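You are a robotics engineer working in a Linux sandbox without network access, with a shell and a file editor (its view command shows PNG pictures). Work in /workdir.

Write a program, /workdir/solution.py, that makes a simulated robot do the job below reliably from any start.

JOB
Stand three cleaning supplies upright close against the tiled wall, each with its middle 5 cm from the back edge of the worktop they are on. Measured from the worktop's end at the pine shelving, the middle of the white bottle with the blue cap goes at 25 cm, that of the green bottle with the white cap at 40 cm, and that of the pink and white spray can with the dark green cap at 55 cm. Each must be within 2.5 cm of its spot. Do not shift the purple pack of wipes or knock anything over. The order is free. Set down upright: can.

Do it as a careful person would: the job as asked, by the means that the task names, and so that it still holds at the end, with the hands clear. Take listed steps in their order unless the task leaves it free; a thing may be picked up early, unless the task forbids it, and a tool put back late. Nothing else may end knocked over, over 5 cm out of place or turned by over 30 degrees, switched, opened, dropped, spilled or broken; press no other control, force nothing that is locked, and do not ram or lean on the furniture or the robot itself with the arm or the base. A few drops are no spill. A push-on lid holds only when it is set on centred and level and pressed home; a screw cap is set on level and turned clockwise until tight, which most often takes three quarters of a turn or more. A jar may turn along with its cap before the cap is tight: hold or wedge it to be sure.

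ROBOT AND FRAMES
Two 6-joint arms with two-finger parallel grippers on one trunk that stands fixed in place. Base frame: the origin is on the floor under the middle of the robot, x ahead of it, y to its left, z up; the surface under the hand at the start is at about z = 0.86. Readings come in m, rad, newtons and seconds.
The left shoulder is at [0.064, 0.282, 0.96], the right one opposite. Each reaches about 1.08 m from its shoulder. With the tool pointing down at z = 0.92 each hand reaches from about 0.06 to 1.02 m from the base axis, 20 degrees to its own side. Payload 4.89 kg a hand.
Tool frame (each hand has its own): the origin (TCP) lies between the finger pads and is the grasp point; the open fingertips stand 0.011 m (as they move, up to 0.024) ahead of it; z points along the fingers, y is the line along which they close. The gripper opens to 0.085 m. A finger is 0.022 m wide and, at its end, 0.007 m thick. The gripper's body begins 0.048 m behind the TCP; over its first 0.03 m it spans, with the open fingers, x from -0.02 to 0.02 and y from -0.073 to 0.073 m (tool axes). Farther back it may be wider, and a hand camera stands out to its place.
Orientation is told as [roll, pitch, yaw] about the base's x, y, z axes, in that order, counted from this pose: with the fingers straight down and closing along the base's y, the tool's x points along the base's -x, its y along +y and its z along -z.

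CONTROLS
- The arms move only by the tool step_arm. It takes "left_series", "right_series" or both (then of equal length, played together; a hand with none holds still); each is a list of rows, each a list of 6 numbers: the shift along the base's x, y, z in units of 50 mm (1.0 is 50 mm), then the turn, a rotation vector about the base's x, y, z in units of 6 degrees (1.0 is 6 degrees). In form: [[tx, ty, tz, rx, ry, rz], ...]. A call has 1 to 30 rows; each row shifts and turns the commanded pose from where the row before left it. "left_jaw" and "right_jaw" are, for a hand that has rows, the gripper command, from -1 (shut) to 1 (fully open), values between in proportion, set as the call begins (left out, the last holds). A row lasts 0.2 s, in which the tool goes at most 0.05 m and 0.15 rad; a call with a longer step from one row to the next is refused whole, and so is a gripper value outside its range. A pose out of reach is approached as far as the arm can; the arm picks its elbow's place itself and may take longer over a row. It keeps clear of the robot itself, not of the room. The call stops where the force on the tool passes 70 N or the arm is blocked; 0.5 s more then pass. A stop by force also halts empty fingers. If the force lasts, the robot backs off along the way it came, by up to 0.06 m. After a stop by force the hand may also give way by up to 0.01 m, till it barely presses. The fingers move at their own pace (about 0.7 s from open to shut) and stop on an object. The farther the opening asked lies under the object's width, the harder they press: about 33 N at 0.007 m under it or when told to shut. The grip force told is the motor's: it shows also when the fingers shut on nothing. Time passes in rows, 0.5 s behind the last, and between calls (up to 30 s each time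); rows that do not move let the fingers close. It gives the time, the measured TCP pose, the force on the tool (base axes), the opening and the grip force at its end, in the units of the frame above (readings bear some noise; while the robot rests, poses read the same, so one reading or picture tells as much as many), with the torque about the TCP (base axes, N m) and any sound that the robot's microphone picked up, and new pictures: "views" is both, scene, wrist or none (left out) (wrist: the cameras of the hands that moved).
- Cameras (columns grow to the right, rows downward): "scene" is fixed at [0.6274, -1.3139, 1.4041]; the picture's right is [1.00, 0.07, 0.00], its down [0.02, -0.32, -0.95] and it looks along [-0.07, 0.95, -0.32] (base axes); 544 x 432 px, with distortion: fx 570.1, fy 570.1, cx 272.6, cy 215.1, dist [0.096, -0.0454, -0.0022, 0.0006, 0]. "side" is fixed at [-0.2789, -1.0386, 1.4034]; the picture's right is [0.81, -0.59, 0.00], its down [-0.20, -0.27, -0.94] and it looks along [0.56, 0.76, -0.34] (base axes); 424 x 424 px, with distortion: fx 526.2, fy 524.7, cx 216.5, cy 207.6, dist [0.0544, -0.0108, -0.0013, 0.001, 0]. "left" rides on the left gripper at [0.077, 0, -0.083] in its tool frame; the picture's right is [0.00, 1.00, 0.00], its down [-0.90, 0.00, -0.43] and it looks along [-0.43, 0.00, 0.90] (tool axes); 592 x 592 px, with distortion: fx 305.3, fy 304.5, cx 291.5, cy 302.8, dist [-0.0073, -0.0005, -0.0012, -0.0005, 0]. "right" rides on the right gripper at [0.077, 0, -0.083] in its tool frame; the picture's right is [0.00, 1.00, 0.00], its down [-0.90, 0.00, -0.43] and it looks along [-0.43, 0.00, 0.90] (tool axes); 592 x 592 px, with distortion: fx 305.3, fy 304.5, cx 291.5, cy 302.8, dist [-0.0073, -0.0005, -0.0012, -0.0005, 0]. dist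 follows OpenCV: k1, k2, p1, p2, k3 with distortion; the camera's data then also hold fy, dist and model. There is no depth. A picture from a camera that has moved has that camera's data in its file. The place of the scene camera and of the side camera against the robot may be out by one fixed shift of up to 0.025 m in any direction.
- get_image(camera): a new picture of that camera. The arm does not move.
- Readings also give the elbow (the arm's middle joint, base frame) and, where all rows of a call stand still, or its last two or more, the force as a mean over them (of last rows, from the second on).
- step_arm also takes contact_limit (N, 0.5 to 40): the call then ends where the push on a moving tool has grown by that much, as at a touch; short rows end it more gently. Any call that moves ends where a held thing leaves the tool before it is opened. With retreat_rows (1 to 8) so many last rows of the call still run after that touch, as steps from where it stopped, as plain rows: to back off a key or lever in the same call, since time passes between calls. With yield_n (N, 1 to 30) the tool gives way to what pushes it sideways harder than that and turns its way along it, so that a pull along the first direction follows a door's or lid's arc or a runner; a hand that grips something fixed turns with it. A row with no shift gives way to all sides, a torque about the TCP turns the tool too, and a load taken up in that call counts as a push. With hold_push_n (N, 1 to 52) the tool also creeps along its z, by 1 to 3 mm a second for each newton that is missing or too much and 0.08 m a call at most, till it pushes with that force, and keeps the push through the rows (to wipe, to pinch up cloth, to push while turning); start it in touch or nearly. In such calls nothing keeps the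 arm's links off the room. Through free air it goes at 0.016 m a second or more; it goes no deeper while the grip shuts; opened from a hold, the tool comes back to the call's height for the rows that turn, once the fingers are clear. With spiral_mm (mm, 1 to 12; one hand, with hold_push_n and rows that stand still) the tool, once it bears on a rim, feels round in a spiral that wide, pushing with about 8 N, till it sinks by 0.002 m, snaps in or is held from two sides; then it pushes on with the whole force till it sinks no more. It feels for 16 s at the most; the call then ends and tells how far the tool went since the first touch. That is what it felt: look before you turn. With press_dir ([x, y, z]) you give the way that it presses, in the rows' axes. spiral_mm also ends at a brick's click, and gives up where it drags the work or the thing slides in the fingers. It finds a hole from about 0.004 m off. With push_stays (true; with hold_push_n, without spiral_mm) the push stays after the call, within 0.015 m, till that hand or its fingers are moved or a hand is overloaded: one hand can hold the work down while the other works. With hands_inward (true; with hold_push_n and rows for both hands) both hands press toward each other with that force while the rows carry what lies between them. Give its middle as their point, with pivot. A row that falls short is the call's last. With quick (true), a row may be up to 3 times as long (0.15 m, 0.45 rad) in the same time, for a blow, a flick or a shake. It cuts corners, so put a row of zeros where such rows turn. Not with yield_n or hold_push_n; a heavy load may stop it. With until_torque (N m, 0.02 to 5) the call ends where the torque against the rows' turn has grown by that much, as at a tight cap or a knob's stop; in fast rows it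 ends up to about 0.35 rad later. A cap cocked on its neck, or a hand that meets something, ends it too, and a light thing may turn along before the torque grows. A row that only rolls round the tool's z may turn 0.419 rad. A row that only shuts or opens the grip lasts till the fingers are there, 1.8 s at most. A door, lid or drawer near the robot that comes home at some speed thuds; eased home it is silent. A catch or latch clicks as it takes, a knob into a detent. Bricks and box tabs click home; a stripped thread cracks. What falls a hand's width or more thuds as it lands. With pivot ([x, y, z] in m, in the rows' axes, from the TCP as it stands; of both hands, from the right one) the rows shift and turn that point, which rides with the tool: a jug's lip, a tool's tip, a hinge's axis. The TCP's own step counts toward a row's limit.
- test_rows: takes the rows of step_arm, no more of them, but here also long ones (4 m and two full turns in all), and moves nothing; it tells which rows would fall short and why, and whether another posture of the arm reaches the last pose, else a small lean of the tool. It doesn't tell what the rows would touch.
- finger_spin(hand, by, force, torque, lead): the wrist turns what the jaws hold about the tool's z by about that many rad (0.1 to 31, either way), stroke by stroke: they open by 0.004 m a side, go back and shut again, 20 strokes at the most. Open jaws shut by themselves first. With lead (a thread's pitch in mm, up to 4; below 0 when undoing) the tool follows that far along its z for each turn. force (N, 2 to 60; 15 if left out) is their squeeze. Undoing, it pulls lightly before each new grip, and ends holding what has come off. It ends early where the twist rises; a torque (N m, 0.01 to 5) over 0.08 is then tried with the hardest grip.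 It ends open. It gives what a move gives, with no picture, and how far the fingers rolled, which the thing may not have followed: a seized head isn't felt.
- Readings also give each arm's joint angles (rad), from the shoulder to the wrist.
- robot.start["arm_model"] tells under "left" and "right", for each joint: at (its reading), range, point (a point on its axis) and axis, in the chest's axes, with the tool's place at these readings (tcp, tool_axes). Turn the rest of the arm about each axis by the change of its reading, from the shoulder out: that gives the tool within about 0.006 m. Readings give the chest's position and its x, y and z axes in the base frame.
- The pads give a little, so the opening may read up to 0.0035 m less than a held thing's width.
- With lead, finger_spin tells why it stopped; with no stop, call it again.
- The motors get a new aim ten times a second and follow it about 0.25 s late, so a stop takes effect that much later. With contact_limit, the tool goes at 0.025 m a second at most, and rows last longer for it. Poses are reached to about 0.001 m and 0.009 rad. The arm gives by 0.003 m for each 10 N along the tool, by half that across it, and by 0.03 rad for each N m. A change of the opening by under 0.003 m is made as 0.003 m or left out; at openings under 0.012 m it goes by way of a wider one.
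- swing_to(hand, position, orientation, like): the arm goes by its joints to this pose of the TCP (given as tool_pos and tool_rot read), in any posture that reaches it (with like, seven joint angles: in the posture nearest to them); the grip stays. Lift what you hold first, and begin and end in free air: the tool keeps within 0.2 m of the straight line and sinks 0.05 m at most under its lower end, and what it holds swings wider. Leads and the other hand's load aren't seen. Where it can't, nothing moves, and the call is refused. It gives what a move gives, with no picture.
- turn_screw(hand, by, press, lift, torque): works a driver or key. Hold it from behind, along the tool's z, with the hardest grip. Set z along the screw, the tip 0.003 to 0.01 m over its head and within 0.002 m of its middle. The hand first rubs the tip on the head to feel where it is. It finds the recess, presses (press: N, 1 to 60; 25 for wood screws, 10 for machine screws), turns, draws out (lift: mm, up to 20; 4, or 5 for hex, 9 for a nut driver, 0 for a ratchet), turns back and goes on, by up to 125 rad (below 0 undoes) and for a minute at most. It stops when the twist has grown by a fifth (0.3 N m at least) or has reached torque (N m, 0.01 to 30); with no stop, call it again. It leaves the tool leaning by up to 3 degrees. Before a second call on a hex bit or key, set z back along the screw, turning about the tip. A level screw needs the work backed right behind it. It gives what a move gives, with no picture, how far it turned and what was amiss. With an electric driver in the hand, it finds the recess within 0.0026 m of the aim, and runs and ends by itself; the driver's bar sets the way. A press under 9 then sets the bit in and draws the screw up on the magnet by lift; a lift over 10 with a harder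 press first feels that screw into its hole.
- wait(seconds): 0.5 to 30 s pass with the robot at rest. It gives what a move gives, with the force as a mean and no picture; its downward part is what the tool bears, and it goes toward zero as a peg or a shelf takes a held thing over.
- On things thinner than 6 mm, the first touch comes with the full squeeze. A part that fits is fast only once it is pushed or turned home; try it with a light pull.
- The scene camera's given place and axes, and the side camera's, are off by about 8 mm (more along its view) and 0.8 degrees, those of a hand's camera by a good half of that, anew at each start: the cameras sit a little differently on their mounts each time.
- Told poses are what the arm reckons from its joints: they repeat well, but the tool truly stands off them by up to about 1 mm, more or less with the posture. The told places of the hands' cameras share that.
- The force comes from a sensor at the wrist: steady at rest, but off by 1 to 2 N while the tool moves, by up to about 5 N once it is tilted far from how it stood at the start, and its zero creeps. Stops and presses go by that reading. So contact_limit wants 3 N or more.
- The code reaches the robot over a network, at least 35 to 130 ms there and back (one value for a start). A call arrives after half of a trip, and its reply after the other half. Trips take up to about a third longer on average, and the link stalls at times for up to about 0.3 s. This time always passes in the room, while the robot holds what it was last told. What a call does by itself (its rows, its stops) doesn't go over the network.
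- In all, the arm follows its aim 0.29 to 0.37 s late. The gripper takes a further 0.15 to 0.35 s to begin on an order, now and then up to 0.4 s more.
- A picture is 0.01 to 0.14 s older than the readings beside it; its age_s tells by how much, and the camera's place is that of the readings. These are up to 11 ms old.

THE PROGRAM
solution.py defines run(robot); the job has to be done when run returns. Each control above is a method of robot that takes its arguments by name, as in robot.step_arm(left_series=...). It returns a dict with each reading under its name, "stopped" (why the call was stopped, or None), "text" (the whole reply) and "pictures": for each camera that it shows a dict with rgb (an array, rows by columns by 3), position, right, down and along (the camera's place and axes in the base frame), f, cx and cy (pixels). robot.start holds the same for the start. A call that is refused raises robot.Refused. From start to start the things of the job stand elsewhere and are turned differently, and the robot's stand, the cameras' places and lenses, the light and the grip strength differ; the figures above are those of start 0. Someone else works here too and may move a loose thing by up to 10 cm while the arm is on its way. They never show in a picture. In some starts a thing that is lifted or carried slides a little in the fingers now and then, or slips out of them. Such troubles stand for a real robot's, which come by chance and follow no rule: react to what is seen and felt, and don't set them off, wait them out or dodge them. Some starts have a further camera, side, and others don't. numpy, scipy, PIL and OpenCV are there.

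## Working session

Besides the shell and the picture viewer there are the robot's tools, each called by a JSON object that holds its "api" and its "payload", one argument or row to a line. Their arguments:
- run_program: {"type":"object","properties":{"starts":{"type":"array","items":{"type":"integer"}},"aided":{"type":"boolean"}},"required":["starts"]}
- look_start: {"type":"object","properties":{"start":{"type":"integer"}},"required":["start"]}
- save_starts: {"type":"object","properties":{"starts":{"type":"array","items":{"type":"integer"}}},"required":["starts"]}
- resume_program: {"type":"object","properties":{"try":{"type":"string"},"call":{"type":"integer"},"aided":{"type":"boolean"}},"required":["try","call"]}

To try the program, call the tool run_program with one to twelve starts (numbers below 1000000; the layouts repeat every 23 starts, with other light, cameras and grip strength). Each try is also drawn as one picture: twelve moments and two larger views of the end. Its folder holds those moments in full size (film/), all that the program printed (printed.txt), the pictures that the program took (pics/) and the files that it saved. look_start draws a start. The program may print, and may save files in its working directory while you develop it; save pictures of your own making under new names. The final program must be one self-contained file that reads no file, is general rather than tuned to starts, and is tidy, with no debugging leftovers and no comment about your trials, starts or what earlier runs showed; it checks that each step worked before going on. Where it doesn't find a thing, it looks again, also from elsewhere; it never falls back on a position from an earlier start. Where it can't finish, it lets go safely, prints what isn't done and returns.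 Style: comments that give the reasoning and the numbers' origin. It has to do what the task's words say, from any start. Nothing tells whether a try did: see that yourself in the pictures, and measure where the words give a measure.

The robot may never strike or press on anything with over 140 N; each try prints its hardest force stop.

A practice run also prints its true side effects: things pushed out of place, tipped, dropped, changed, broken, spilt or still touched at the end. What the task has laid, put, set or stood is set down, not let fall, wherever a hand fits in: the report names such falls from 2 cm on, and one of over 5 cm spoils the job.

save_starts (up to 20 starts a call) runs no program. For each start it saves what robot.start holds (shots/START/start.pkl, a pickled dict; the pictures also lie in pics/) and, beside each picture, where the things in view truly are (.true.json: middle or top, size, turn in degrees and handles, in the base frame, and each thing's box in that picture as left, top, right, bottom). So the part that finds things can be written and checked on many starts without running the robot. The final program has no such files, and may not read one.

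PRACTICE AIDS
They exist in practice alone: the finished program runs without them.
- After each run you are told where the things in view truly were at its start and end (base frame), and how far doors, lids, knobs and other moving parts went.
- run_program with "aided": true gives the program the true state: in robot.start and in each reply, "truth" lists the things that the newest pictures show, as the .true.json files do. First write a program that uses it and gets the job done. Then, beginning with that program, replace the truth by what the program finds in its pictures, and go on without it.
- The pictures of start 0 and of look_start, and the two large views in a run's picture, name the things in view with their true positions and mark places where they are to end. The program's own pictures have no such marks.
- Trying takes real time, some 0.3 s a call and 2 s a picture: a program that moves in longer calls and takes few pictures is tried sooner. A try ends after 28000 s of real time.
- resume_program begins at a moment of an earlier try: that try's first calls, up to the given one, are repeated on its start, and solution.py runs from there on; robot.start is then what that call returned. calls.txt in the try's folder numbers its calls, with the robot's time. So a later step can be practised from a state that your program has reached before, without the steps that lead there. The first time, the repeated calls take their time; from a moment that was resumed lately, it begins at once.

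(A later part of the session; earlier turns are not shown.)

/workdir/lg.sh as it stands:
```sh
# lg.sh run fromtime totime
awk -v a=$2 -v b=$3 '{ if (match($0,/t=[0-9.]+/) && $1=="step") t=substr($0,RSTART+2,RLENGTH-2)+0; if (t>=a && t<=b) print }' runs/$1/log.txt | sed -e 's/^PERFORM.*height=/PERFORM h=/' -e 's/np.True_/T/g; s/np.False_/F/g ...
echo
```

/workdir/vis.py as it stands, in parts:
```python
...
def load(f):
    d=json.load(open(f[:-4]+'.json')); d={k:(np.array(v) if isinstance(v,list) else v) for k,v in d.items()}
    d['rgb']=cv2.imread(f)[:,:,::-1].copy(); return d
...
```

View /workdir/runs/011_start57/film.png

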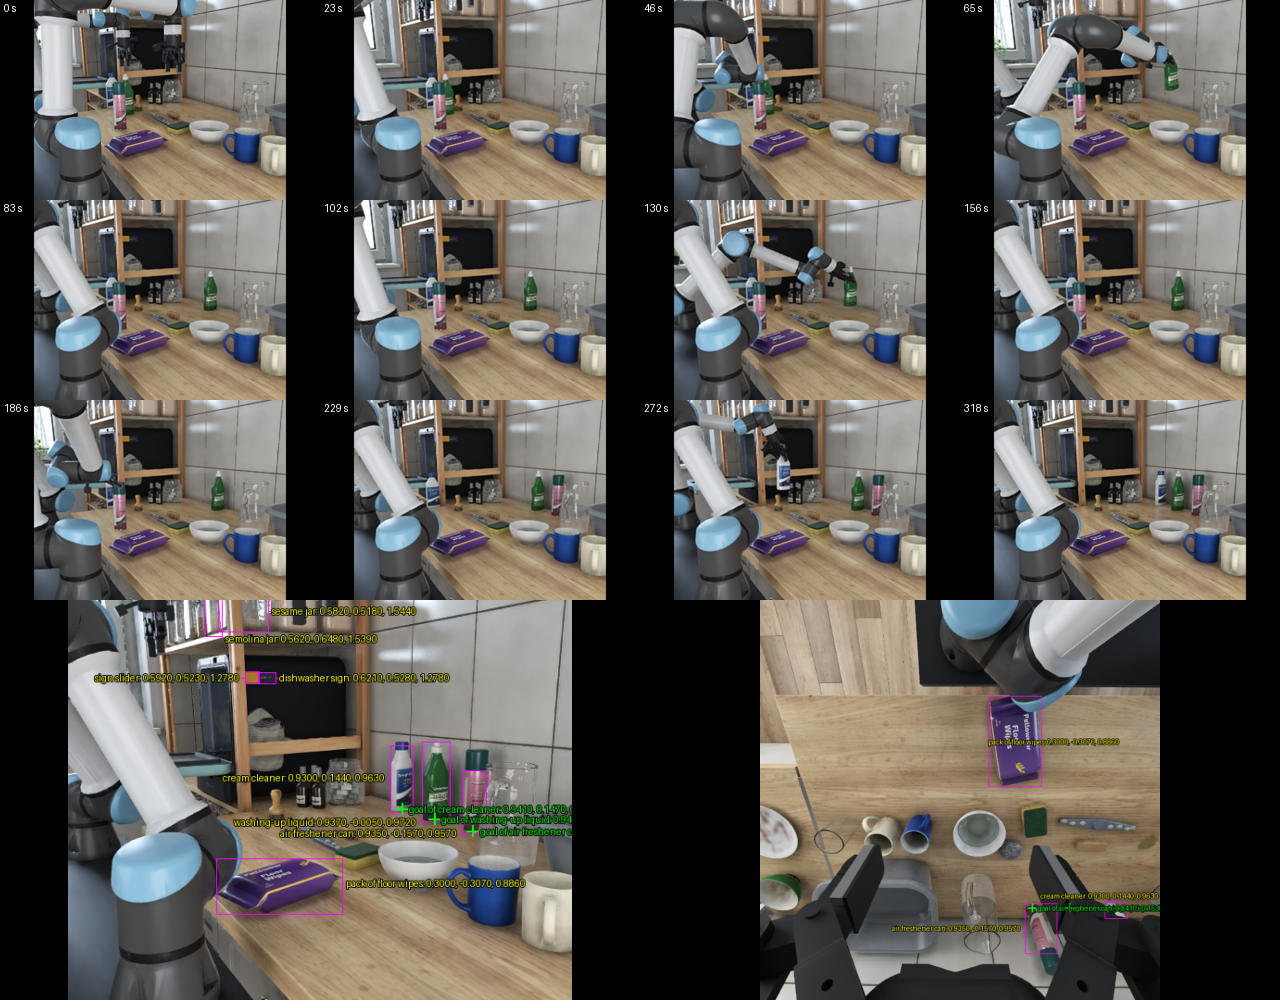

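```bash
cd /workdir; sh lg.sh 011_start55 36 125 | cut -c1-170; sh lg.sh 011_start55 305 389 | cut -c1-190; sh lg.sh 011_start49 25 48; python3 - <<'E'
import pickle,cv2,numpy as np,glob
ims=[]
d=pickle.load(open('runs/011_start57/pics.pkl','rb'))
for i,p in enumerate(d['pics']):
    if p['hand']=='right' and abs(p['pose'][2]-1.37)<.005:
        im=np.asarray(p['pic']['rgb'])[:200,150:450,::-1].copy(); cv2.putText(im,'%d t=%d'%(i,p['clock']),(4,190),0,.55,(0,255,255),1); ims.append(im)
a=np.hstack(ims[:5])
d=pickle.load(open('runs/011_start49/pics.pkl','rb'))
b=np.hstack([cv2.resize(np.asarray(p['pic']['rgb'])[:,:,::-1].copy(),(500,500)) for p in (d['pics'][6],d['pics'][8],pickle.load(open('runs/011_start55/pics.pkl','rb'))['pics'][14])])
cv2.imwrite('pics/a.png',np.vstack([a,b]))
E
```

```text
r t=36.2 [0.832, -0.189, 1.03, 0.253, 1.038] w 0.0851 F [0.0, 0.1, 0.2] pic8 |  refit [0.8486, -0.1612, 0.884] 59 0.44
r t=41.1 [0.831, -0.192, 0.937, -0.211, 1.044] w 0.0851 F [-0.2, -0.4, 0.2] {'cl': 8}  pic9 |  refit [0.8481, -0.1618, 0.884] 60 0.41
r t=44.1 [0.831, -0.192, 0.887, -0.211, 1.044] w 0.0851 F [-0.2, -0.6, 0.3] {'cl': 8}  pic10 |  refit [0.8481, -0.1619, 0.884] 60 0.38
r t=45.8 [0.83, -0.192, 0.887, -0.204, 1.053] w 0.0851 F [-0.1, 0.1, -0.2] {'cl': 8} 
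r t=48.0 [0.83, -0.192, 0.887, -0.204, 1.054] w 0.0743 F [0.0, -0.2, -0.1] {'right_jaw': -1.0}  pic11
r t=49.9 [0.83, -0.193, 0.912, -0.206, 1.053] w 0.0743 F [0.1, -0.3, -3.5] pic12 |  watch False 0.065 0.003 78
r t=52.5 [0.83, -0.192, 1.022, -0.202, 1.053] w 0.074 F [-0.3, -0.3, -3.9] pic13 |  watch True 0.062 0.003 113
r t=54.3 [0.83, -0.192, 1.031, -0.206, 1.054] w 0.074 F [-0.3, -0.4, -3.6] pic14 |  watch False 0.062 0.003 113
r t=57.3 [0.829, -0.192, 1.031, 0.255, 1.054] w 0.074 F [0.3, 0.1, -3.1] pic15 |  watch True 0.061 0.007 119
r t=59.1 [0.829, -0.192, 1.048, 0.255, 1.054] w 0.074 F [0.2, 0.3, -3.4] pic16 |  watch False 0.061 0.007 119
r t=60.9 [0.829, -0.192, 1.048, 0.255, 1.054] w 0.074 F [0.2, 0.3, -3.5] pic17 |  watch True 0.059 0.01 124
r t=62.7 [0.829, -0.192, 1.065, 0.255, 1.054] w 0.074 F [0.2, -0.1, -3.4] pic18 |  watch False 0.059 0.01 124
r t=64.4 [0.829, -0.192, 1.065, 0.255, 1.054] w 0.074 F [0.4, 0.2, -3.4] pic19 |  watch False 0.059 0.01 124
r t=67.2 [0.616, -0.163, 1.047, 0.424, 1.309] w 0.074 F [0.9, 1.0, -2.7] pic20 |  watch True 0.061 0.006 119
r t=68.8 [0.616, -0.163, 1.047, 0.424, 1.309] w 0.074 F [0.9, 0.9, -2.3] pic21 |  watch False 0.061 0.006 119
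r t=70.6 [0.616, -0.163, 1.047, 0.424, 1.309] w 0.074 F [1.0, 1.2, -2.6] pic22 |  watch False 0.061 0.006 119
r t=73.6 [0.403, -0.13, 1.025, 0.517, 1.568] w 0.074 F [1.4, 1.0, -2.1] pic23 |  watch False 0.061 0.006 119
r t=79.2 [0.404, -0.13, 0.915, 0.517, 1.568] w 0.074 F [0.6, 0.9, -1.8] {'cl': 5}  pic24 |  watch True 0.062 0.002 114
r t=81.2 [0.403, -0.131, 0.94, 0.515, 1.576] w 0.074 F [0.7, 1.3, -2.3] pic25 |  watch False 0.062 0.002 114
r t=83.7 [0.403, -0.13, 1.024, 0.513, 1.568] w 0.074 F [0.8, 1.2, -2.5] pic26 |  watch True 0.062 0.005 118
r t=85.3 [0.403, -0.13, 1.024, 0.513, 1.567] w 0.074 F [0.4, 1.6, -2.4] pic27 |  watch False 0.062 0.005 118
r t=87.1 [0.403, -0.13, 1.024, 0.513, 1.567] w 0.074 F [0.4, 1.3, -2.5] pic28 |  watch False 0.062 0.005 118
r t=88.9 [0.404, -0.13, 1.024, 0.501, 1.567] w 0.074 F [0.4, 1.2, -2.6] pic29 |  watch False 0.062 0.005 118
r t=94.5 [0.403, -0.13, 0.914, 0.494, 1.567] w 0.074 F [0.6, 0.5, -0.5] {'cl': 5}  pic30 |  watch True 0.063 -0.0 113
r t=96.6 [0.403, -0.13, 0.938, 0.489, 1.568] w 0.074 F [0.5, 1.4, -2.5] pic31 |  watch False 0.063 -0.0 113
r t=99.0 [0.403, -0.13, 1.022, 0.494, 1.569] w 0.074 F [0.9, 1.1, -2.5] pic32 |  watch False 0.063 -0.0 113
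r t=100.7 [0.404, -0.128, 1.019, 0.4, 1.569] w 0.074 F [0.5, 0.7, -2.4] pic33 |  watch False 0.063 -0.0 113
r t=106.3 [0.403, -0.129, 0.909, 0.409, 1.568] w 0.074 F [0.7, 0.6, -0.7] {'cl': 5}  pic34 |  watch False 0.063 -0.0 113
r t=109.7 [0.404, -0.129, 0.894, 0.407, 1.568] w 0.074 F [0.7, 0.9, 1.9] {'cl': 4} stopped in row 12 (right hand) CONTACT pic35 |  watch True 0.061 0.009 113
r t=111.2 [0.404, -0.129, 0.894, 0.407, 1.568] w 0.074 F [0.8, 0.9, 1.4] {'cl': 4} stopped in row 3 (right hand) CONTACT
r t=113.5 [0.404, -0.129, 0.894, 0.405, 1.568] w 0.0851 F [0.6, 0.8, 1.5] {'right_jaw': 1.0} 
r t=116.6 [0.403, -0.129, 1.03, 0.406, 1.566] w 0.0851 F [0.7, 1.0, 0.9]
r t=120.8 [0.3, -0.45, 1.34, -0.002, 0.0] w 0.0851 F [0.0, -0.1, -0.1]
l t=124.5 [0.625, 0.116, 1.26, 0.382, 0.003] w 0.0851 F [-0.8, 2.0, 0.9]


r t=305.9 [0.311, 0.047, 1.025, 0.962, 0.038] w 0.0452 F [1.4, -1.2, -9.7] pic75 |  watch False 0.14 0.01 55
r t=308.4 [0.31, 0.047, 1.137, 0.967, 0.037] w 0.0452 F [1.2, -1.3, -9.5] pic76 |  watch False 0.14 0.01 55
r t=311.2 [0.513, 0.061, 1.137, 0.961, 0.195] w 0.0452 F [1.4, -1.0, -8.9] pic77 |  watch False 0.14 0.01 55
r t=314.0 [0.712, 0.076, 1.136, 0.96, 0.354] w 0.0452 F [1.4, -0.7, -8.7] pic78 |  watch False 0.14 0.01 55
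r t=316.9 [0.913, 0.091, 1.135, 0.962, 0.525] w 0.0452 F [1.6, 0.0, -7.9] pic79 |  watch False 0.14 0.01 55
r t=323.2 [0.982, 0.09, 1.025, 0.955, 0.527] w 0.0452 F [1.7, -0.4, -7.8] {'cl': 5}  pic80 |  watch True 0.156 0.017 56
r t=325.3 [0.982, 0.09, 1.05, 0.955, 0.527] w 0.0452 F [1.7, -0.4, -8.5] pic81 |  watch False 0.156 0.017 56
r t=328.1 [0.915, 0.09, 1.154, 0.955, 0.527] w 0.0452 F [1.9, -0.1, -8.4] pic82 |  watch False 0.156 0.017 56
r t=329.9 [0.914, 0.087, 1.152, 0.984, 0.52] w 0.0452 F [1.7, -0.2, -7.8] pic83 |  watch False 0.156 0.017 56
r t=334.9 [0.958, 0.087, 1.072, 0.988, 0.519] w 0.0452 F [1.8, 0.0, -1.3] {'cl': 5} stopped in row 6 (right hand) CONTACT
r t=336.8 [0.958, 0.087, 1.073, 0.983, 0.518] w 0.0403 F [2.0, 0.4, -0.5] {'right_jaw': -1.0}  pic84 |  watch True 0.238 -0.006 89
r t=338.6 [0.958, 0.087, 1.073, 0.99, 0.519] w 0.0403 F [2.4, -0.1, -0.4] {'cl': 4} stopped in row 4 (right hand) CONTACT
r t=341.0 [0.958, 0.087, 1.072, 0.984, 0.519] w 0.0851 F [1.6, -0.6, -1.2] {'right_jaw': 1.0} 
r t=344.1 [0.958, 0.087, 1.031, 0.984, 0.519] w 0.0851 F [1.9, -0.2, -1.0]
l t=347.9 [0.624, 0.115, 1.26, 0.382, 0.004] w 0.0851 F [-1.5, 2.4, 0.2] pic85
l t=350.9 [0.36, 0.2, 1.37, 0.005, -0.005] w 0.0851 F [0.5, 0.3, -0.1] pic86
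l t=354.1 [0.27, 0.38, 1.34, -0.001, 0.002] w 0.0851 F [-0.2, 0.3, 0.7]
r t=360.0 [0.3, -0.451, 1.339, 0.002, 0.0] w 0.0851 F [0.4, 0.3, -0.7] pic87 pic88
l t=364.5 [0.3, 0.15, 1.349, -0.525, -0.004] w 0.0851 F [1.8, -1.2, 1.0]
r t=367.0 [0.3, -0.25, 1.349, -0.606, 0.002] w 0.0851 F [0.2, 0.9, 1.3] pic89 pic90
l t=373.3 [0.624, -0.054, 1.261, 0.384, 0.002] w 0.0851 F [-0.7, 1.8, 0.8]
r t=377.4 [0.623, -0.655, 1.26, 0.379, 0.005] w 0.0851 F [0.2, -0.5, -1.4] pic91 pic92
l t=385.3 [0.27, 0.38, 1.34, 0.002, -0.004] w 0.0851 F [0.3, -0.1, 0.3]
r t=388.6 [0.3, -0.45, 1.34, 0.005, 0.002] w 0.0851 F [0.3, 0.3, -0.9]
SURVEY 8 [('white', [0.988, 0.107, 0.96], 29, T, 0.35), ('green', [1.002, -0.055, 0.96], 75, T, 0.45), ('spray', [0.986, -0.198, 0.96], 0, T, 0.24)]


l t=26.7 [0.27, 0.38, 1.341, 0.002, -0.002] w 0.0852 F [-0.3, -0.3, 0.2]
r t=29.1 [0.3, -0.45, 1.34, -0.004, -0.0] w 0.0852 F [0.5, 0.5, 0.5]
SURVEY 4 [('white', [0.118, 0.123, 0.82], -109, F, 0.37), ('green', [0.397, 0.0, 0.96], -13, T, 0.6), ('spray', [0.385, 0.151, 0.96], 0, T, 0.54)]
PERFORM h=0.11, back=np.float64(0.003743243243243242), tilt=1.0122909661567112, across_wide=True) left
l t=34.4 [0.113, 0.114, 1.029, -0.558, -1.905] w 0.0852 F [1.5, 0.8, 0.0] pic8 |  refit [0.1199, 0.124, 0.82] -108 0.12
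l t=36.4 [0.113, 0.114, 1.029, -0.558, -1.905] w 0.0852 F [1.3, 0.7, -0.1] {'left_jaw': 1.0} 
l t=39.3 [0.113, 0.114, 1.03, -0.558, -1.905] w 0.0852 F [1.3, 0.1, 0.1]
l t=44.1 [0.27, 0.38, 1.34, 0.001, -0.005] w 0.0852 F [-0.2, -0.2, 0.1]
l t=47.2 [0.573, 0.212, 1.26, 0.381, 0.001] w 0.0852 F [0.0, -0.4, 1.2]
```

View /workdir/pics/a.png

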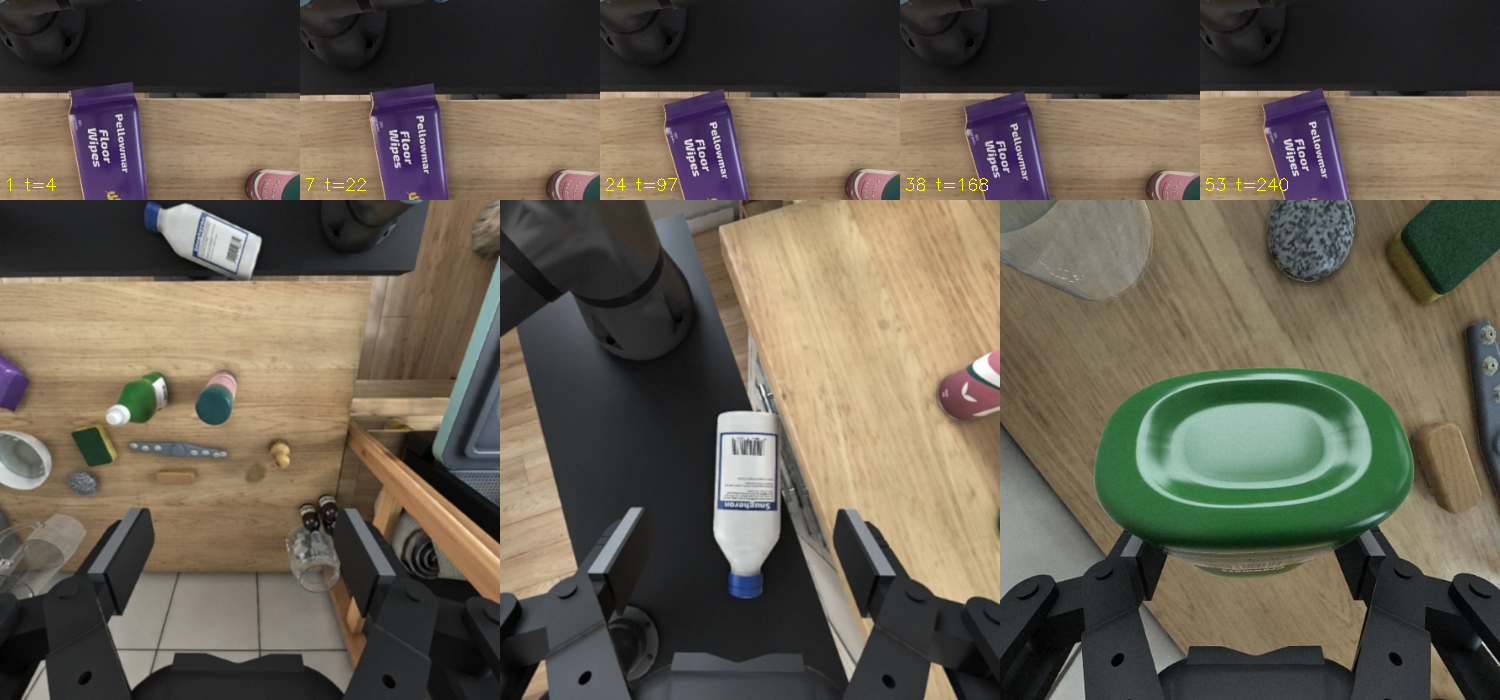

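```bash
cd /workdir && ls && wc -l src/* && cat build.sh && cat src/a_head.py
```

```text
build.sh
draw.py
ds.py
kin.py
lg.sh
mont.py
pics
runs
shots
showlog.py
solution.py
sp.py
src
start0
tcal.py
tcol.py
tdbg.py
tfind.py
tfing.py
thand.py
tjob.py
tlie.py
tlie2.py
tmaps.py
tmount.py
tortho.py
tplan.py
tr.py
troom.py
tshape.py
tshow.py
tstage.py
ttrack.py
vis.py
  229 src/a_head.py
  315 src/b_see.py
  344 src/c_plan.py
  103 src/d_body.py
  249 src/e_job.py
   62 src/x_aided.py
   16 src/x_collect.py
   53 src/x_offsets.py
   48 src/z_dev.py
 1419 total
cd /workdir; cat src/a_head.py src/b_see.py src/c_plan.py src/d_body.py src/e_job.py ${1:+src/z_dev.py} > solution.py; python3 -c "import solution"; rm -rf __pycache__; wc -l solution.py
"""Stand three cleaning supplies in a row against the tiled wall.

The hand cameras find the worktop's back edge and end, and the supplies by fitting their outlines.
Each supply is gripped by its body with the tool tilted forward (pointing straight down, the arms
don't reach the wall), carried along a path that was checked against a model of the room, lowered
until it touches, let go and measured again.

Units are metres and radians. A tool pose is (x, y, z, tilt, yaw): the fingers point `tilt` away
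from straight down toward the heading `yaw`, and always close along a level line.
"""
import itertools
from contextlib import suppress
from dataclasses import dataclass, replace
from functools import cache

import cv2
import numpy as np
from scipy.optimize import minimize
from scipy.spatial.distance import cdist
from scipy.spatial.transform import Rotation

UP = np.array([0.0, 0.0, 1.0])
DEG = np.pi / 180
HANDS = ("left", "right")

# From the job and the robot's description.
WORKTOP_Z = 0.86
SPOT_DEPTH = 0.05
FULL_OPENING = 0.085

# The furniture's sizes, measured in hand-camera pictures. They hang on the worktop's corner at the
# wall and the shelving, which is looked for at every start.
WORKTOP_DEPTH = 0.80
WORKTOP_LENGTH = 1.30
SHELVING_DEPTH = 0.497
PLATE_Z = 0.797  # the plate that the arms stand on, just in front of the worktop


class Trouble(Exception):
    """A step did not work out; the job looks again and goes on from what it then sees."""


def wrap(angle):
    return (angle + np.pi) % (2 * np.pi) - np.pi


def heading(yaw):
    return np.array([np.cos(yaw), np.sin(yaw), 0.0])


def shifted(pose, shift):
    return pose + np.r_[shift, 0, 0]


def tool_axes(pose):
    """The tool's x, y and z as the columns of a matrix, for one pose or an array of them."""
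    tilt, yaw = pose[..., 3], pose[..., 4]
    st, ct, sy, cy = np.sin(tilt), np.cos(tilt), np.sin(yaw), np.cos(yaw)
    rows = [[-ct * cy, -sy, st * cy], [-ct * sy, cy, st * sy], [-st, 0 * st, -ct]]
    return np.stack([np.stack(row, -1) for row in rows], -2)


# ---------------------------------------------------------------------------------------------
# The supplies and the room
# ---------------------------------------------------------------------------------------------

FINE_CIRCLE = np.array([(np.cos(a), np.sin(a), 1) for a in np.arange(0, 360, 5) * DEG])
CIRCLE = FINE_CIRCLE[::3]


@dataclass(frozen=True, eq=False)
class Supply:
    """A supply's spot and shape. A ring is (height, half of the wide side, half of the thin side),
    read off close-up pictures."""
    name: str
    spot: float  # its middle's distance from the worktop's end
    body: tuple  # rings
    cap: tuple  # rings
    colours: tuple  # all but white, which each of them has
    cap_colour: str
    telltale: tuple  # the colour that gives it away, and the height of that colour's middle
    grips: tuple  # (height, tilt in degrees) that keep the gripper's body clear of it, best first
    lying_grips: tuple  # heights for lifting it across its wide side when it lies

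    @property
    def height(self):
        return self.cap[-1][0]

    def half_widths(self, height):
        rings = np.array(self.body + self.cap)
        return tuple(np.interp(height, rings[:, 0], rings[:, k]) for k in (1, 2))

    @property
    def is_round(self):
        return self.body[0][1] == self.body[0][2]


WHITE = Supply(
    "white bottle", 0.25,
    body=((0, .039, .022), (.148, .040, .023), (.172, .029, .020), (.189, .019, .019)),
    cap=((.189, .020, .020), (.215, .020, .020)),
    colours=("blue",), cap_colour="blue", telltale=("blue", .203),
    grips=((.14, 55), (.145, 47), (.135, 63), (.16, 38), (.172, 27)), lying_grips=(.11,))
GREEN = Supply(
    "green bottle", 0.40,
    body=((0, .036, .0225), (.030, .037, .0235), (.062, .0345, .022), (.100, .038, .024),
          (.125, .038, .024), (.145, .033, .022), (.196, .0135, .0135)),
    cap=((.196, .015, .015), (.212, .015, .015), (.213, .0085, .0085), (.226, .0085, .0085)),
    colours=("green",), cap_colour="white", telltale=("green", .11),
    grips=((.12, 55), (.125, 47), (.12, 63), (.14, 37)), lying_grips=(.065, .115))
CAN = Supply(
    "spray can", 0.55,
    body=((0, .028, .028), (.162, .028, .028)),
    cap=((.162, .027, .027), (.208, .026, .026), (.214, .020, .020)),
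    colours=("pink", "teal"), cap_colour="teal", telltale=("teal", .19),
    grips=((.135, 56), (.135, 63), (.138, 49)), lying_grips=(.11,))
SUPPLIES = (WHITE, GREEN, CAN)


@dataclass(frozen=True, eq=False)
class Placement:
    """Where a supply is: its foot's middle, and its wide side, thin side and axis as columns."""
    supply: Supply
    foot: np.ndarray
    axes: np.ndarray

    @classmethod
    def standing(cls, supply, x, y, yaw, level=WORKTOP_Z):
        axes = np.column_stack([heading(yaw), heading(yaw + np.pi / 2), UP])
        return cls(supply, np.array([x, y, level]), axes)

    @classmethod
    def lying(cls, supply, x, y, yaw, level=WORKTOP_Z):
        """On its flat side, with its middle over (x, y) and its cap toward `yaw`."""
        middle = np.array([x, y, level + max(ring[2] for ring in supply.body)])
        axes = np.column_stack([heading(yaw + np.pi / 2), UP, heading(yaw)])
        return cls(supply, middle - heading(yaw) * supply.height / 2, axes)

    @property
    def upright(self):
        return self.axes[2, 2] > 0.9

    @property
    def yaw(self):
        way = self.axes[:, 0 if self.upright else 2]
        return np.arctan2(way[1], way[0])

    def at(self, height):
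        return self.foot + height * self.axes[:, 2]

    def surface(self, rings, circle=CIRCLE):
        """Points round each of the rings."""
        oval = np.sign(circle) * abs(circle) ** 0.7  # the bottles are boxier than an ellipse
        local = np.array([(oval if wide > thin else circle) * (wide, thin, height)
                          for height, wide, thin in rings])
        return self.foot + local.reshape(-1, 3) @ self.axes.T

    def spheres(self):
        """Two rows of spheres (x, y, z, radius) that fill the shape, for clearance checks."""
        heights = np.linspace(0.02, self.supply.height - 0.012, 9)
        wide, thin = self.supply.half_widths(heights)
        rows = [np.column_stack([side * (wide - thin), 0 * wide, heights]) for side in (-1, 1)]
        return np.column_stack([self.foot + np.vstack(rows) @ self.axes.T, np.tile(thin, 2)])


@dataclass(frozen=True, eq=False)
class Grasp:
    """How a supply sits in the hand: the TCP is `height` over its foot and `back` short of its
    axis, and the tool is tilted by `tilt` when the supply is upright."""
    supply: Supply
    height: float
    back: float
    tilt: float
    across_wide: bool = False

    @property
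    def width(self):
        return 2 * self.supply.half_widths(self.height)[0 if self.across_wide else 1]

    def in_tool(self):
        axis = -np.array([np.sin(self.tilt), 0, np.cos(self.tilt)])
        away = np.array([-np.cos(self.tilt), 0, np.sin(self.tilt)])
        wide = np.cross(axis, away) if self.across_wide else away
        axes = np.column_stack([wide, np.cross(axis, wide), axis])
        return Placement(self.supply, self.back * away - self.height * axis, axes)

    def held_at(self, pose):
        """Where the supply is when the tool has that pose."""
        inside, axes = self.in_tool(), tool_axes(pose)
        return Placement(self.supply, pose[:3] + axes @ inside.foot, axes @ inside.axes)

    def pose(self, placement, yaw):
        """The tool's pose, with that yaw, that holds the supply at a placement."""
        pose = np.array([0, 0, 0, self.tilt if placement.upright else self.tilt - np.pi / 2, yaw])
        return shifted(pose, placement.foot - tool_axes(pose) @ self.in_tool().foot)


@dataclass(frozen=True)
class Room:
    """The worktop's corner at the wall and the shelving, and the heading that faces the wall."""
    x: float
    y: float
    yaw: float

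    def local(self, points):
        """Points as (distance from the back edge, distance from the end, height over the top)."""
        offset = points - np.array([self.x, self.y, WORKTOP_Z])
        return offset @ self._axes()

    def point(self, depth, along, height=0.0):
        local = np.stack(np.broadcast_arrays(depth, along, height), -1)
        return np.array([self.x, self.y, WORKTOP_Z]) + local @ self._axes().T

    def _axes(self):
        return np.column_stack([-heading(self.yaw), heading(self.yaw - np.pi / 2), UP])

    def bears(self, placement):
        """Whether there is something under a supply's middle at its level."""
        middle = placement.at(placement.supply.height / 2)
        depth, along, height = self.local(middle)
        if height > 0:
            return 0.01 < depth < WORKTOP_DEPTH and 0 < along < WORKTOP_LENGTH
        return depth > WORKTOP_DEPTH and abs(middle[0]) < 0.2 and abs(middle[1]) < 0.45

    def off_spot(self, placement):
        """How far a supply is from standing on its spot."""
        if not placement.upright:
            return np.inf
        return np.linalg.norm(placement.foot - self.point(SPOT_DEPTH, placement.supply.spot))
```

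```bash
cd /workdir && cat src/b_see.py
```

```text
# ---------------------------------------------------------------------------------------------
# Seeing
# ---------------------------------------------------------------------------------------------

# The worktop's colour under neutral light. It fills much of every picture, so scaling a picture
# to it takes out the camera's brightness and colour cast.
WOOD_RGB = np.array([0.53, 0.455, 0.353], np.float32)
# (hue, its half range in degrees, least saturation), from the histograms of such pictures
HUES = {"green": (117, 20, 0.22), "teal": (183, 14, 0.25), "blue": (223, 10, 0.30),
        "pink": (346, 22, 0.16), "wood": (35, 14, 0.17)}
WHITE_WEIGHT = 0.65  # less than a colour's, so that a coloured part stands out against the tiles
TCP_IN_CAMERA = np.array([0, 0.034, 0.108])  # from the camera's told place on the gripper
FINGERS_ROW = 0.56  # the gripper shows only below this share of a picture's height
# The corners of an open finger's black pad in the tool's frame: 22 mm wide, with a rounded end.
PAD = np.array([(side * x, FULL_OPENING / 2 + y, z) for side in (-1, 1) for y in (0, 0.0017)
                for x, z in ((0.011, -0.026), (0.011, 0.006), (0.0095, 0.0095), (0.006, 0.011))])


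def ramp(value, zero, one):
    return np.clip((value - zero) / (one - zero), 0, 1)


def colour_maps(picture):
    """How much each pixel is of each colour and of each supply's colours; NaN where the black
    gripper hides the room. "dark" alone covers the gripper too."""
    rgb = cv2.GaussianBlur(np.asarray(picture["rgb"], np.float32), (0, 0), 0.7) + 1
    red, green, blue = np.moveaxis(rgb, -1, 0)
    wooden = (red > 50) & (abs(green / red - 0.87) < 0.11) & (abs(blue / red - 0.63) < 0.18)
    rgb *= WOOD_RGB / np.median(rgb[wooden], axis=0) if wooden.mean() > 0.01 else 1 / 255
    hue, saturation, value = np.moveaxis(cv2.cvtColor(rgb, cv2.COLOR_RGB2HSV), -1, 0)
    maps = {"white": ramp(saturation, 0.24, 0.12) * ramp(value, 0.22, 0.32), "light": np.log(value)}
    for name, (middle, half, least) in HUES.items():
        maps[name] = (ramp(abs((hue - middle + 180) % 360 - 180), half + 10, half)
                      * ramp(saturation, least - 0.06, least + 0.06) * ramp(value, 0.08, 0.13))
    for supply in SUPPLIES:
        maps[supply] = np.minimum(sum(map(maps.get, supply.colours)) + WHITE_WEIGHT * maps["white"], 1)
    black = ((value < 0.25) & (saturation < 0.3)).astype(np.uint8)
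    black[:int(FINGERS_ROW * len(black))] = 0
    hidden = cv2.dilate(cv2.morphologyEx(black, cv2.MORPH_OPEN, np.ones((9, 9))), np.ones((15, 15)))
    for image in maps.values():
        image[hidden > 0] = np.nan
    return maps | {"dark": ramp(value, 0.45, 0.15)}


@dataclass(frozen=True, eq=False)
class View:
    """A hand camera's picture, with the camera's place, its axes as columns, and its lens."""
    maps: dict
    position: np.ndarray
    axes: np.ndarray
    focal: np.ndarray
    centre: np.ndarray
    distortion: np.ndarray

    @classmethod
    def of(cls, picture):
        return cls(colour_maps(picture), np.array(picture["position"]),
                   np.column_stack([picture[key] for key in ("right", "down", "along")]),
                   np.array([picture["f"], picture.get("fy", picture["f"])]),
                   np.array([picture["cx"], picture["cy"]]), np.array(picture.get("dist", np.zeros(5))))

    def remounted(self, shift, turn):
        """The same picture from a camera that sits off its told place, in its own axes. The turn is
        about the TCP, so that it hardly moves the fingers in the picture."""
        axes = self.axes @ Rotation.from_rotvec(turn).as_matrix()
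        position = self.position + self.axes @ shift + (self.axes - axes) @ TCP_IN_CAMERA
        return replace(self, position=position, axes=axes)

    def project(self, points):
        local = (points - self.position) @ self.axes
        flat = np.clip(local[..., :2] / np.maximum(local[..., 2:], 1e-3), -3, 3)
        k1, k2, p1, p2, _ = self.distortion
        square = np.minimum((flat ** 2).sum(-1, keepdims=True), 2.5)  # the lens model ends with the picture
        bent = flat * (1 + k1 * square + k2 * square ** 2 + 2 * flat @ [[p2], [p1]]) + square * [p2, p1]
        return (bent * self.focal + self.centre).astype(np.float32)

    def cast(self, pixel, z):
        """Where a pixel's ray meets the level z, but for the slight distortion."""
        ray = self.axes @ np.r_[(pixel - self.centre) / self.focal, 1]
        return self.position + ray * (z - self.position[2]) / min(ray[2], -1e-3)

    def sample(self, name, pixels):
        """A map's values at a grid of pixels, NaN outside the picture."""
        return cv2.remap(self.maps[name], pixels.astype(np.float32), None, cv2.INTER_LINEAR,
                         borderValue=np.nan)

    def outline(self, corners, count=48):
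        """Pixels evenly round the picture of a convex solid, and the outward normals there."""
        hull = cv2.convexHull(self.project(corners))[:, 0]
        edges = np.roll(hull, -1, axis=0) - hull
        lengths = np.hypot(*edges.T) + 1e-6
        ends = np.cumsum(lengths)
        stations = (np.arange(count) + 0.5) / count * ends[-1]
        edge = np.searchsorted(ends, stations)
        ways = edges[edge] / lengths[edge, None]
        return hull[edge] + ways * (stations - ends[edge] + lengths[edge])[:, None], ways[:, ::-1] * [1, -1]

    def contrast(self, name, corners, reach):
        """By how much a map is higher inside a solid's outline than outside, looking `reach` to
        both sides. Hidden parts count as no contrast."""
        points, normals = self.outline(corners)
        width = max(reach * self.focal[0] / np.linalg.norm(corners.mean(axis=0) - self.position), 2)
        offsets = np.array([-1, -0.6, -0.25, 0.25, 0.6, 1]) * width
        values = self.sample(name, points[:, None] + offsets[:, None] * normals[:, None])
        return np.nansum(values @ np.repeat([1 / 3, -1 / 3], 3)) / len(points)

    def filling(self, name, corners):
        """The shares of a solid's picture that are of a map's colour and that are in sight."""
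        points, _ = self.outline(corners)
        middle = points.mean(axis=0)
        values = self.sample(name, middle + np.array([[0.3], [0.6], [0.8]]) * (points - middle)[:, None])
        return np.mean(values > WHITE_WEIGHT / 2), np.isfinite(values).mean()


def fit(score, start, units, reaches):
    """The numbers near `start` that make score(numbers, reach) greatest, from coarse to fine.
    `units` are steps in the numbers that each move an outline by about 0.01 m."""
    numbers, units = np.array(start, float), np.array(units)
    for reach in reaches:
        simplex = numbers / units + np.vstack([0 * units, np.eye(len(units))]) * reach / 0.01
        options = {"initial_simplex": simplex, "xatol": 10 * reach, "fatol": 1, "maxfev": 60 * len(units)}
        numbers = units * minimize(lambda x: -score(x * units, reach), simplex[0],
                                   method="Nelder-Mead", options=options).x
    return numbers


def grain(view, reach):
    """The wood's pattern, at the scale `reach`, on a 3 mm grid of the worktop within the arms' reach."""
    grid = np.stack(np.meshgrid(np.arange(0.25, 1, 0.003), np.arange(-0.6, 0.5, 0.003), [WORKTOP_Z]), -1)
    pixels = view.project(grid[:, :, 0])
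    wood = cv2.erode((view.sample("wood", pixels) > 0.5).astype(np.float32), np.ones((3, 3)))
    light = np.nan_to_num(view.sample("light", pixels)) * wood
    fine, coarse = (cv2.GaussianBlur(light, (0, 0), cells) / (cv2.GaussianBlur(wood, (0, 0), cells) + 1e-6)
                    for cells in np.array([0.5, 2]) * reach / 0.003)
    return np.clip((fine - coarse) * wood, -0.05, 0.05)  # the edges of shadows count no more than grain


def find_mount(views, tools):
    """How a camera sits off its told place, as (shift, turn). The shift puts the open fingers' pads
    where the pictures show them; the turn makes the worktop's grain agree between the pictures.
    `tools` are the TCP and the tool's axes at each picture."""
    def pads(shift, reach):
        return sum(view.remounted(shift, turn).contrast("dark", tcp + PAD * (1, side, 1) @ axes.T, reach)
                   for view, (tcp, axes) in zip(views, tools) for side in (-1, 1))

    def grains(turn, reach):
        pairs = itertools.combinations([grain(view.remounted(shift, turn), reach) for view in views], 2)
        matches = [(a * b).sum() / np.sqrt((a * a)[b != 0].sum() * (b * b)[a != 0].sum() + 1) for a, b in pairs]
        return np.mean(matches) - 0.01 * np.square(turn / DEG).sum()  # in doubt, it sits as told

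    turn = np.zeros(3)
    play = np.linspace(-0.007, 0.007, 5)  # the mounts are told to be off by 5 mm, more along the view
    shift = max(itertools.product(play, play, 2 * play), key=lambda shift: pads(shift, 0.004))
    shift = fit(pads, shift, [0.01, 0.01, 0.025], (0.003, 0.0015, 0.0008))
    if len(views) > 1:
        turn = fit(grains, turn, [DEG, DEG, 2 * DEG], (0.005, 0.003))
        shift = fit(pads, shift, [0.01, 0.01, 0.025], (0.0008,))
    return shift, turn


def parts(placement):
    """For the body and the cap: the name of its map, its corners, and its share of the outline."""
    supply = placement.supply
    return [(supply, placement.surface(supply.body), 0.65),
            (supply.cap_colour, placement.surface(supply.cap), 0.35)]


def agreement(views, placement, reach):
    return sum(share * view.contrast(name, corners, reach)
               for name, corners, share in parts(placement) for view in views)


def likeness(views, placement):
    """From 0 to 1: how well the pictures bear out that the supply is there, where it is in sight."""
    coloured, in_sight, shares = np.transpose([
        (*np.sum([view.filling(name, corners) for view in views], axis=0), share)
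        for name, corners, share in parts(placement)])
    if in_sight[0] < 0.2:
        return 0.0
    fillings = (coloured + 0.1) / (in_sight + 0.1)  # a cap that is out of sight doesn't count
    return agreement(views, placement, 0.007) / (in_sight @ shares) * np.sqrt(fillings.prod())


def refit(views, placement, turn=True, reaches=(0.012, 0.005, 0.002)):
    """The placement, moved on its surface to where the pictures show it."""
    supply = placement.supply
    kind = Placement.standing if placement.upright else Placement.lying
    middle = placement.at(supply.height / 2)
    level = WORKTOP_Z if middle[2] > WORKTOP_Z else PLATE_Z
    build = lambda x, y, yaw=placement.yaw: kind(supply, x, y, yaw, level)
    count = 3 if turn and not (placement.upright and supply.is_round) else 2
    units = [0.01, 0.01, (30 if placement.upright else 8) * DEG]
    return build(*fit(lambda numbers, reach: agreement(views, build(*numbers), reach),
                      [*middle[:2], placement.yaw][:count], units[:count], reaches))


class GripWatch:
    """Follows a supply between the pads, where it can slide and swing. Its foot is mostly out of
    the holding hand's picture, so its labels are matched to how they looked when it was gripped."""

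    UNITS = np.array([0.02, 0.015, 8 * DEG])

    def __init__(self, view, pose, grasp):
        supply = grasp.supply
        heights = np.arange(0.004, supply.height, 0.003)
        rings = np.column_stack([heights, *supply.half_widths(heights)])
        held = grasp.held_at(pose)
        points = held.surface(rings, FINE_CIRCLE).reshape(len(rings), -1, 3)
        outward, to_camera = points - held.at(heights[:, None])[:, None], view.position - points
        facing = (outward * to_camera).sum(axis=-1) > 0
        self.marks = ((points[facing] - held.foot) @ held.axes)[None]
        self.grasp, self.colours = grasp, ("white", *supply.colours)
        self.looks = self.read(view, held)

    def read(self, view, held):
        pixels = view.project(held.foot + self.marks @ held.axes.T)
        return np.array([view.sample(name, pixels) for name in self.colours])

    def has_slid(self, view, pose):
        """Whether the supply sits differently than at the last look; `grasp` is brought up to date."""
        build = lambda height, back, tilt: replace(self.grasp, height=height, back=back, tilt=tilt)
        before = np.array([self.grasp.height, self.grasp.back, self.grasp.tilt])

        def score(numbers, reach):
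            held = build(*numbers).held_at(pose)
            mismatch = np.nanmean(np.r_[np.square(self.read(view, held) - self.looks).ravel(), 1])
            change = np.linalg.norm((numbers - before) / self.UNITS)  # in doubt, it hasn't moved
            return 0.3 * agreement([view], held, reach) - mismatch - 0.009 * change

        starts = [before + (slide, 0, swing * DEG) for slide in np.arange(0, 0.07, 0.008)
                  for swing in range(-30, 31, 6)]
        starts = [before] + sorted(starts, key=lambda numbers: -score(numbers, 0.006))[:2]
        fitted = [fit(score, start, self.UNITS, (0.005, 0.002)) for start in starts]
        after = max(fitted, key=lambda numbers: score(numbers, 0.003))
        slid = (abs(after - before) > (0.007, 0.007, 4 * DEG)).any()  # more than the fit's scatter
        if slid:
            self.grasp = build(*after)
        return slid


def guesses(view, supply, room):
    """For each patch of the supply's telltale colour, the standing and the lying placement that
    explain it best. From one place the two can look alike."""
    colour, height = supply.telltale
    _, _, stats, centres = cv2.connectedComponentsWithStats((view.maps[colour] > 0.5).astype(np.uint8))
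    for patch in np.argsort(-stats[1:, cv2.CC_STAT_AREA])[:8] + 1:
        if stats[patch, cv2.CC_STAT_AREA] < 40:
            break
        standing, lying = [], []
        for rise, turn in itertools.product((-0.03, 0, 0.03), np.arange(0, 180, 45) * DEG):
            x, y, _ = view.cast(centres[patch], WORKTOP_Z + height + rise)
            standing.append(Placement.standing(supply, x, y, room.yaw + turn))
        for level, yaw in itertools.product((WORKTOP_Z, PLATE_Z), np.arange(0, 360, 15) * DEG):
            x, y, _ = view.cast(centres[patch], level + 0.025) + (supply.height / 2 - height) * heading(yaw)
            lying.append(Placement.lying(supply, x, y, yaw, level))
        for kind in (standing, lying):
            yield from sorted(filter(room.bears, kind), key=lambda p: -agreement([view], p, 0.015))[:1]


def find(views, supply, room):
    """The supply's most likely placement and its likeness."""
    rough = [refit([view], guess, reaches=[0.012]) for view in views for guess in guesses(view, supply, room)]
    rough.sort(key=lambda placement: -likeness(views, placement))
    fitted = filter(room.bears, (refit(views, placement) for placement in rough[:5]))
    merit = lambda placement: max(agreement(views, placement, 0.004), 0) * likeness(views, placement)
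    best = max(fitted, key=merit, default=None)
    return best, likeness(views, best) if best else 0.0


def beside(views, name, line, way, reach):
    """For each view and each point of a line, a map's mean toward `way` and its mean away from it."""
    points = line[:, None] + np.array([[1], [0.6], [0.25], [-0.25], [-0.6], [-1]]) * reach * way
    values = np.array([view.sample(name, view.project(points)) for view in views])
    return values[..., :3].mean(axis=-1), values[..., 3:].mean(axis=-1)


def back_edge(views, room, reach):
    """The length of the room's back edge that shows wood in front of white tiles, over all views."""
    line, way = room.point(0, np.arange(0, 1, 0.02)), -heading(room.yaw)
    wood, white = (np.subtract(*beside(views, name, line, way, reach)) for name in ("wood", "white"))
    return 0.02 * np.nansum(np.minimum(wood, -white))


def end_edge(views, room, reach):
    """The length of the room's end that shows wood beside something darker: a gap, a lower shelf
    or the floor. The step is capped, so that what counts is its length."""
    line, way = room.point(np.arange(0.25, WORKTOP_DEPTH, 0.01), 0), heading(room.yaw - np.pi / 2)
    step = np.clip(np.subtract(*beside(views, "light", line, way, reach)) / 0.2, -1, 1)
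    return 0.01 * np.nansum(step * beside(views, "wood", line, way, 0.03)[0])


def find_room(views):
    """The room whose edges the pictures show, or None. It is sought all over the arms' reach."""
    rooms = [Room(x, 0.5, yaw) for x in np.arange(0.6, 1.3, 0.01) for yaw in np.arange(-15, 16, 2.5) * DEG]
    rough = max(rooms, key=lambda room: back_edge(views, room, 0.02))
    x, yaw = fit(lambda n, reach: back_edge(views, Room(n[0], rough.y, n[1]), reach),
                 [rough.x, rough.yaw], [0.01, DEG], (0.012, 0.006))
    rooms = [Room(*Room(x, rough.y, yaw).point(0, along)[:2], yaw) for along in np.arange(-0.5, 0.5, 0.003)]
    rough = max(rooms, key=lambda room: end_edge(views, room, 0.008))
    both = lambda n, reach: back_edge(views, Room(*n), reach) + end_edge(views, Room(*n), reach)
    room = Room(*fit(both, [rough.x, rough.y, rough.yaw], [0.01, 0.01, DEG], (0.006, 0.004)))
    return room if min(back_edge(views, room, 0.008), end_edge(views, room, 0.008)) > 0.2 else None


def is_bare(views, placement, leaving):
    """Whether the worktop under a placement, and 0.04 m around it, shows as wood from somewhere.
    What the supply itself covers where it is `leaving` from is free as well."""
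    spheres = placement.spheres()
    rings = (spheres[:, None, :3] + (spheres[:, None, 3:] + margin) * CIRCLE for margin in (-0.01, 0.015, 0.04))
    points = np.vstack(list(rings)) * (1, 1, 0) + WORKTOP_Z * UP
    wood = np.nan_to_num([view.sample("wood", view.project(points)) for view in views]).max(axis=0) > 0.5
    covered = cdist(points[..., :2].reshape(-1, 2), leaving.spheres()[:, :2]).min(axis=1) < 0.045
    return (wood.ravel() | covered).all()
```

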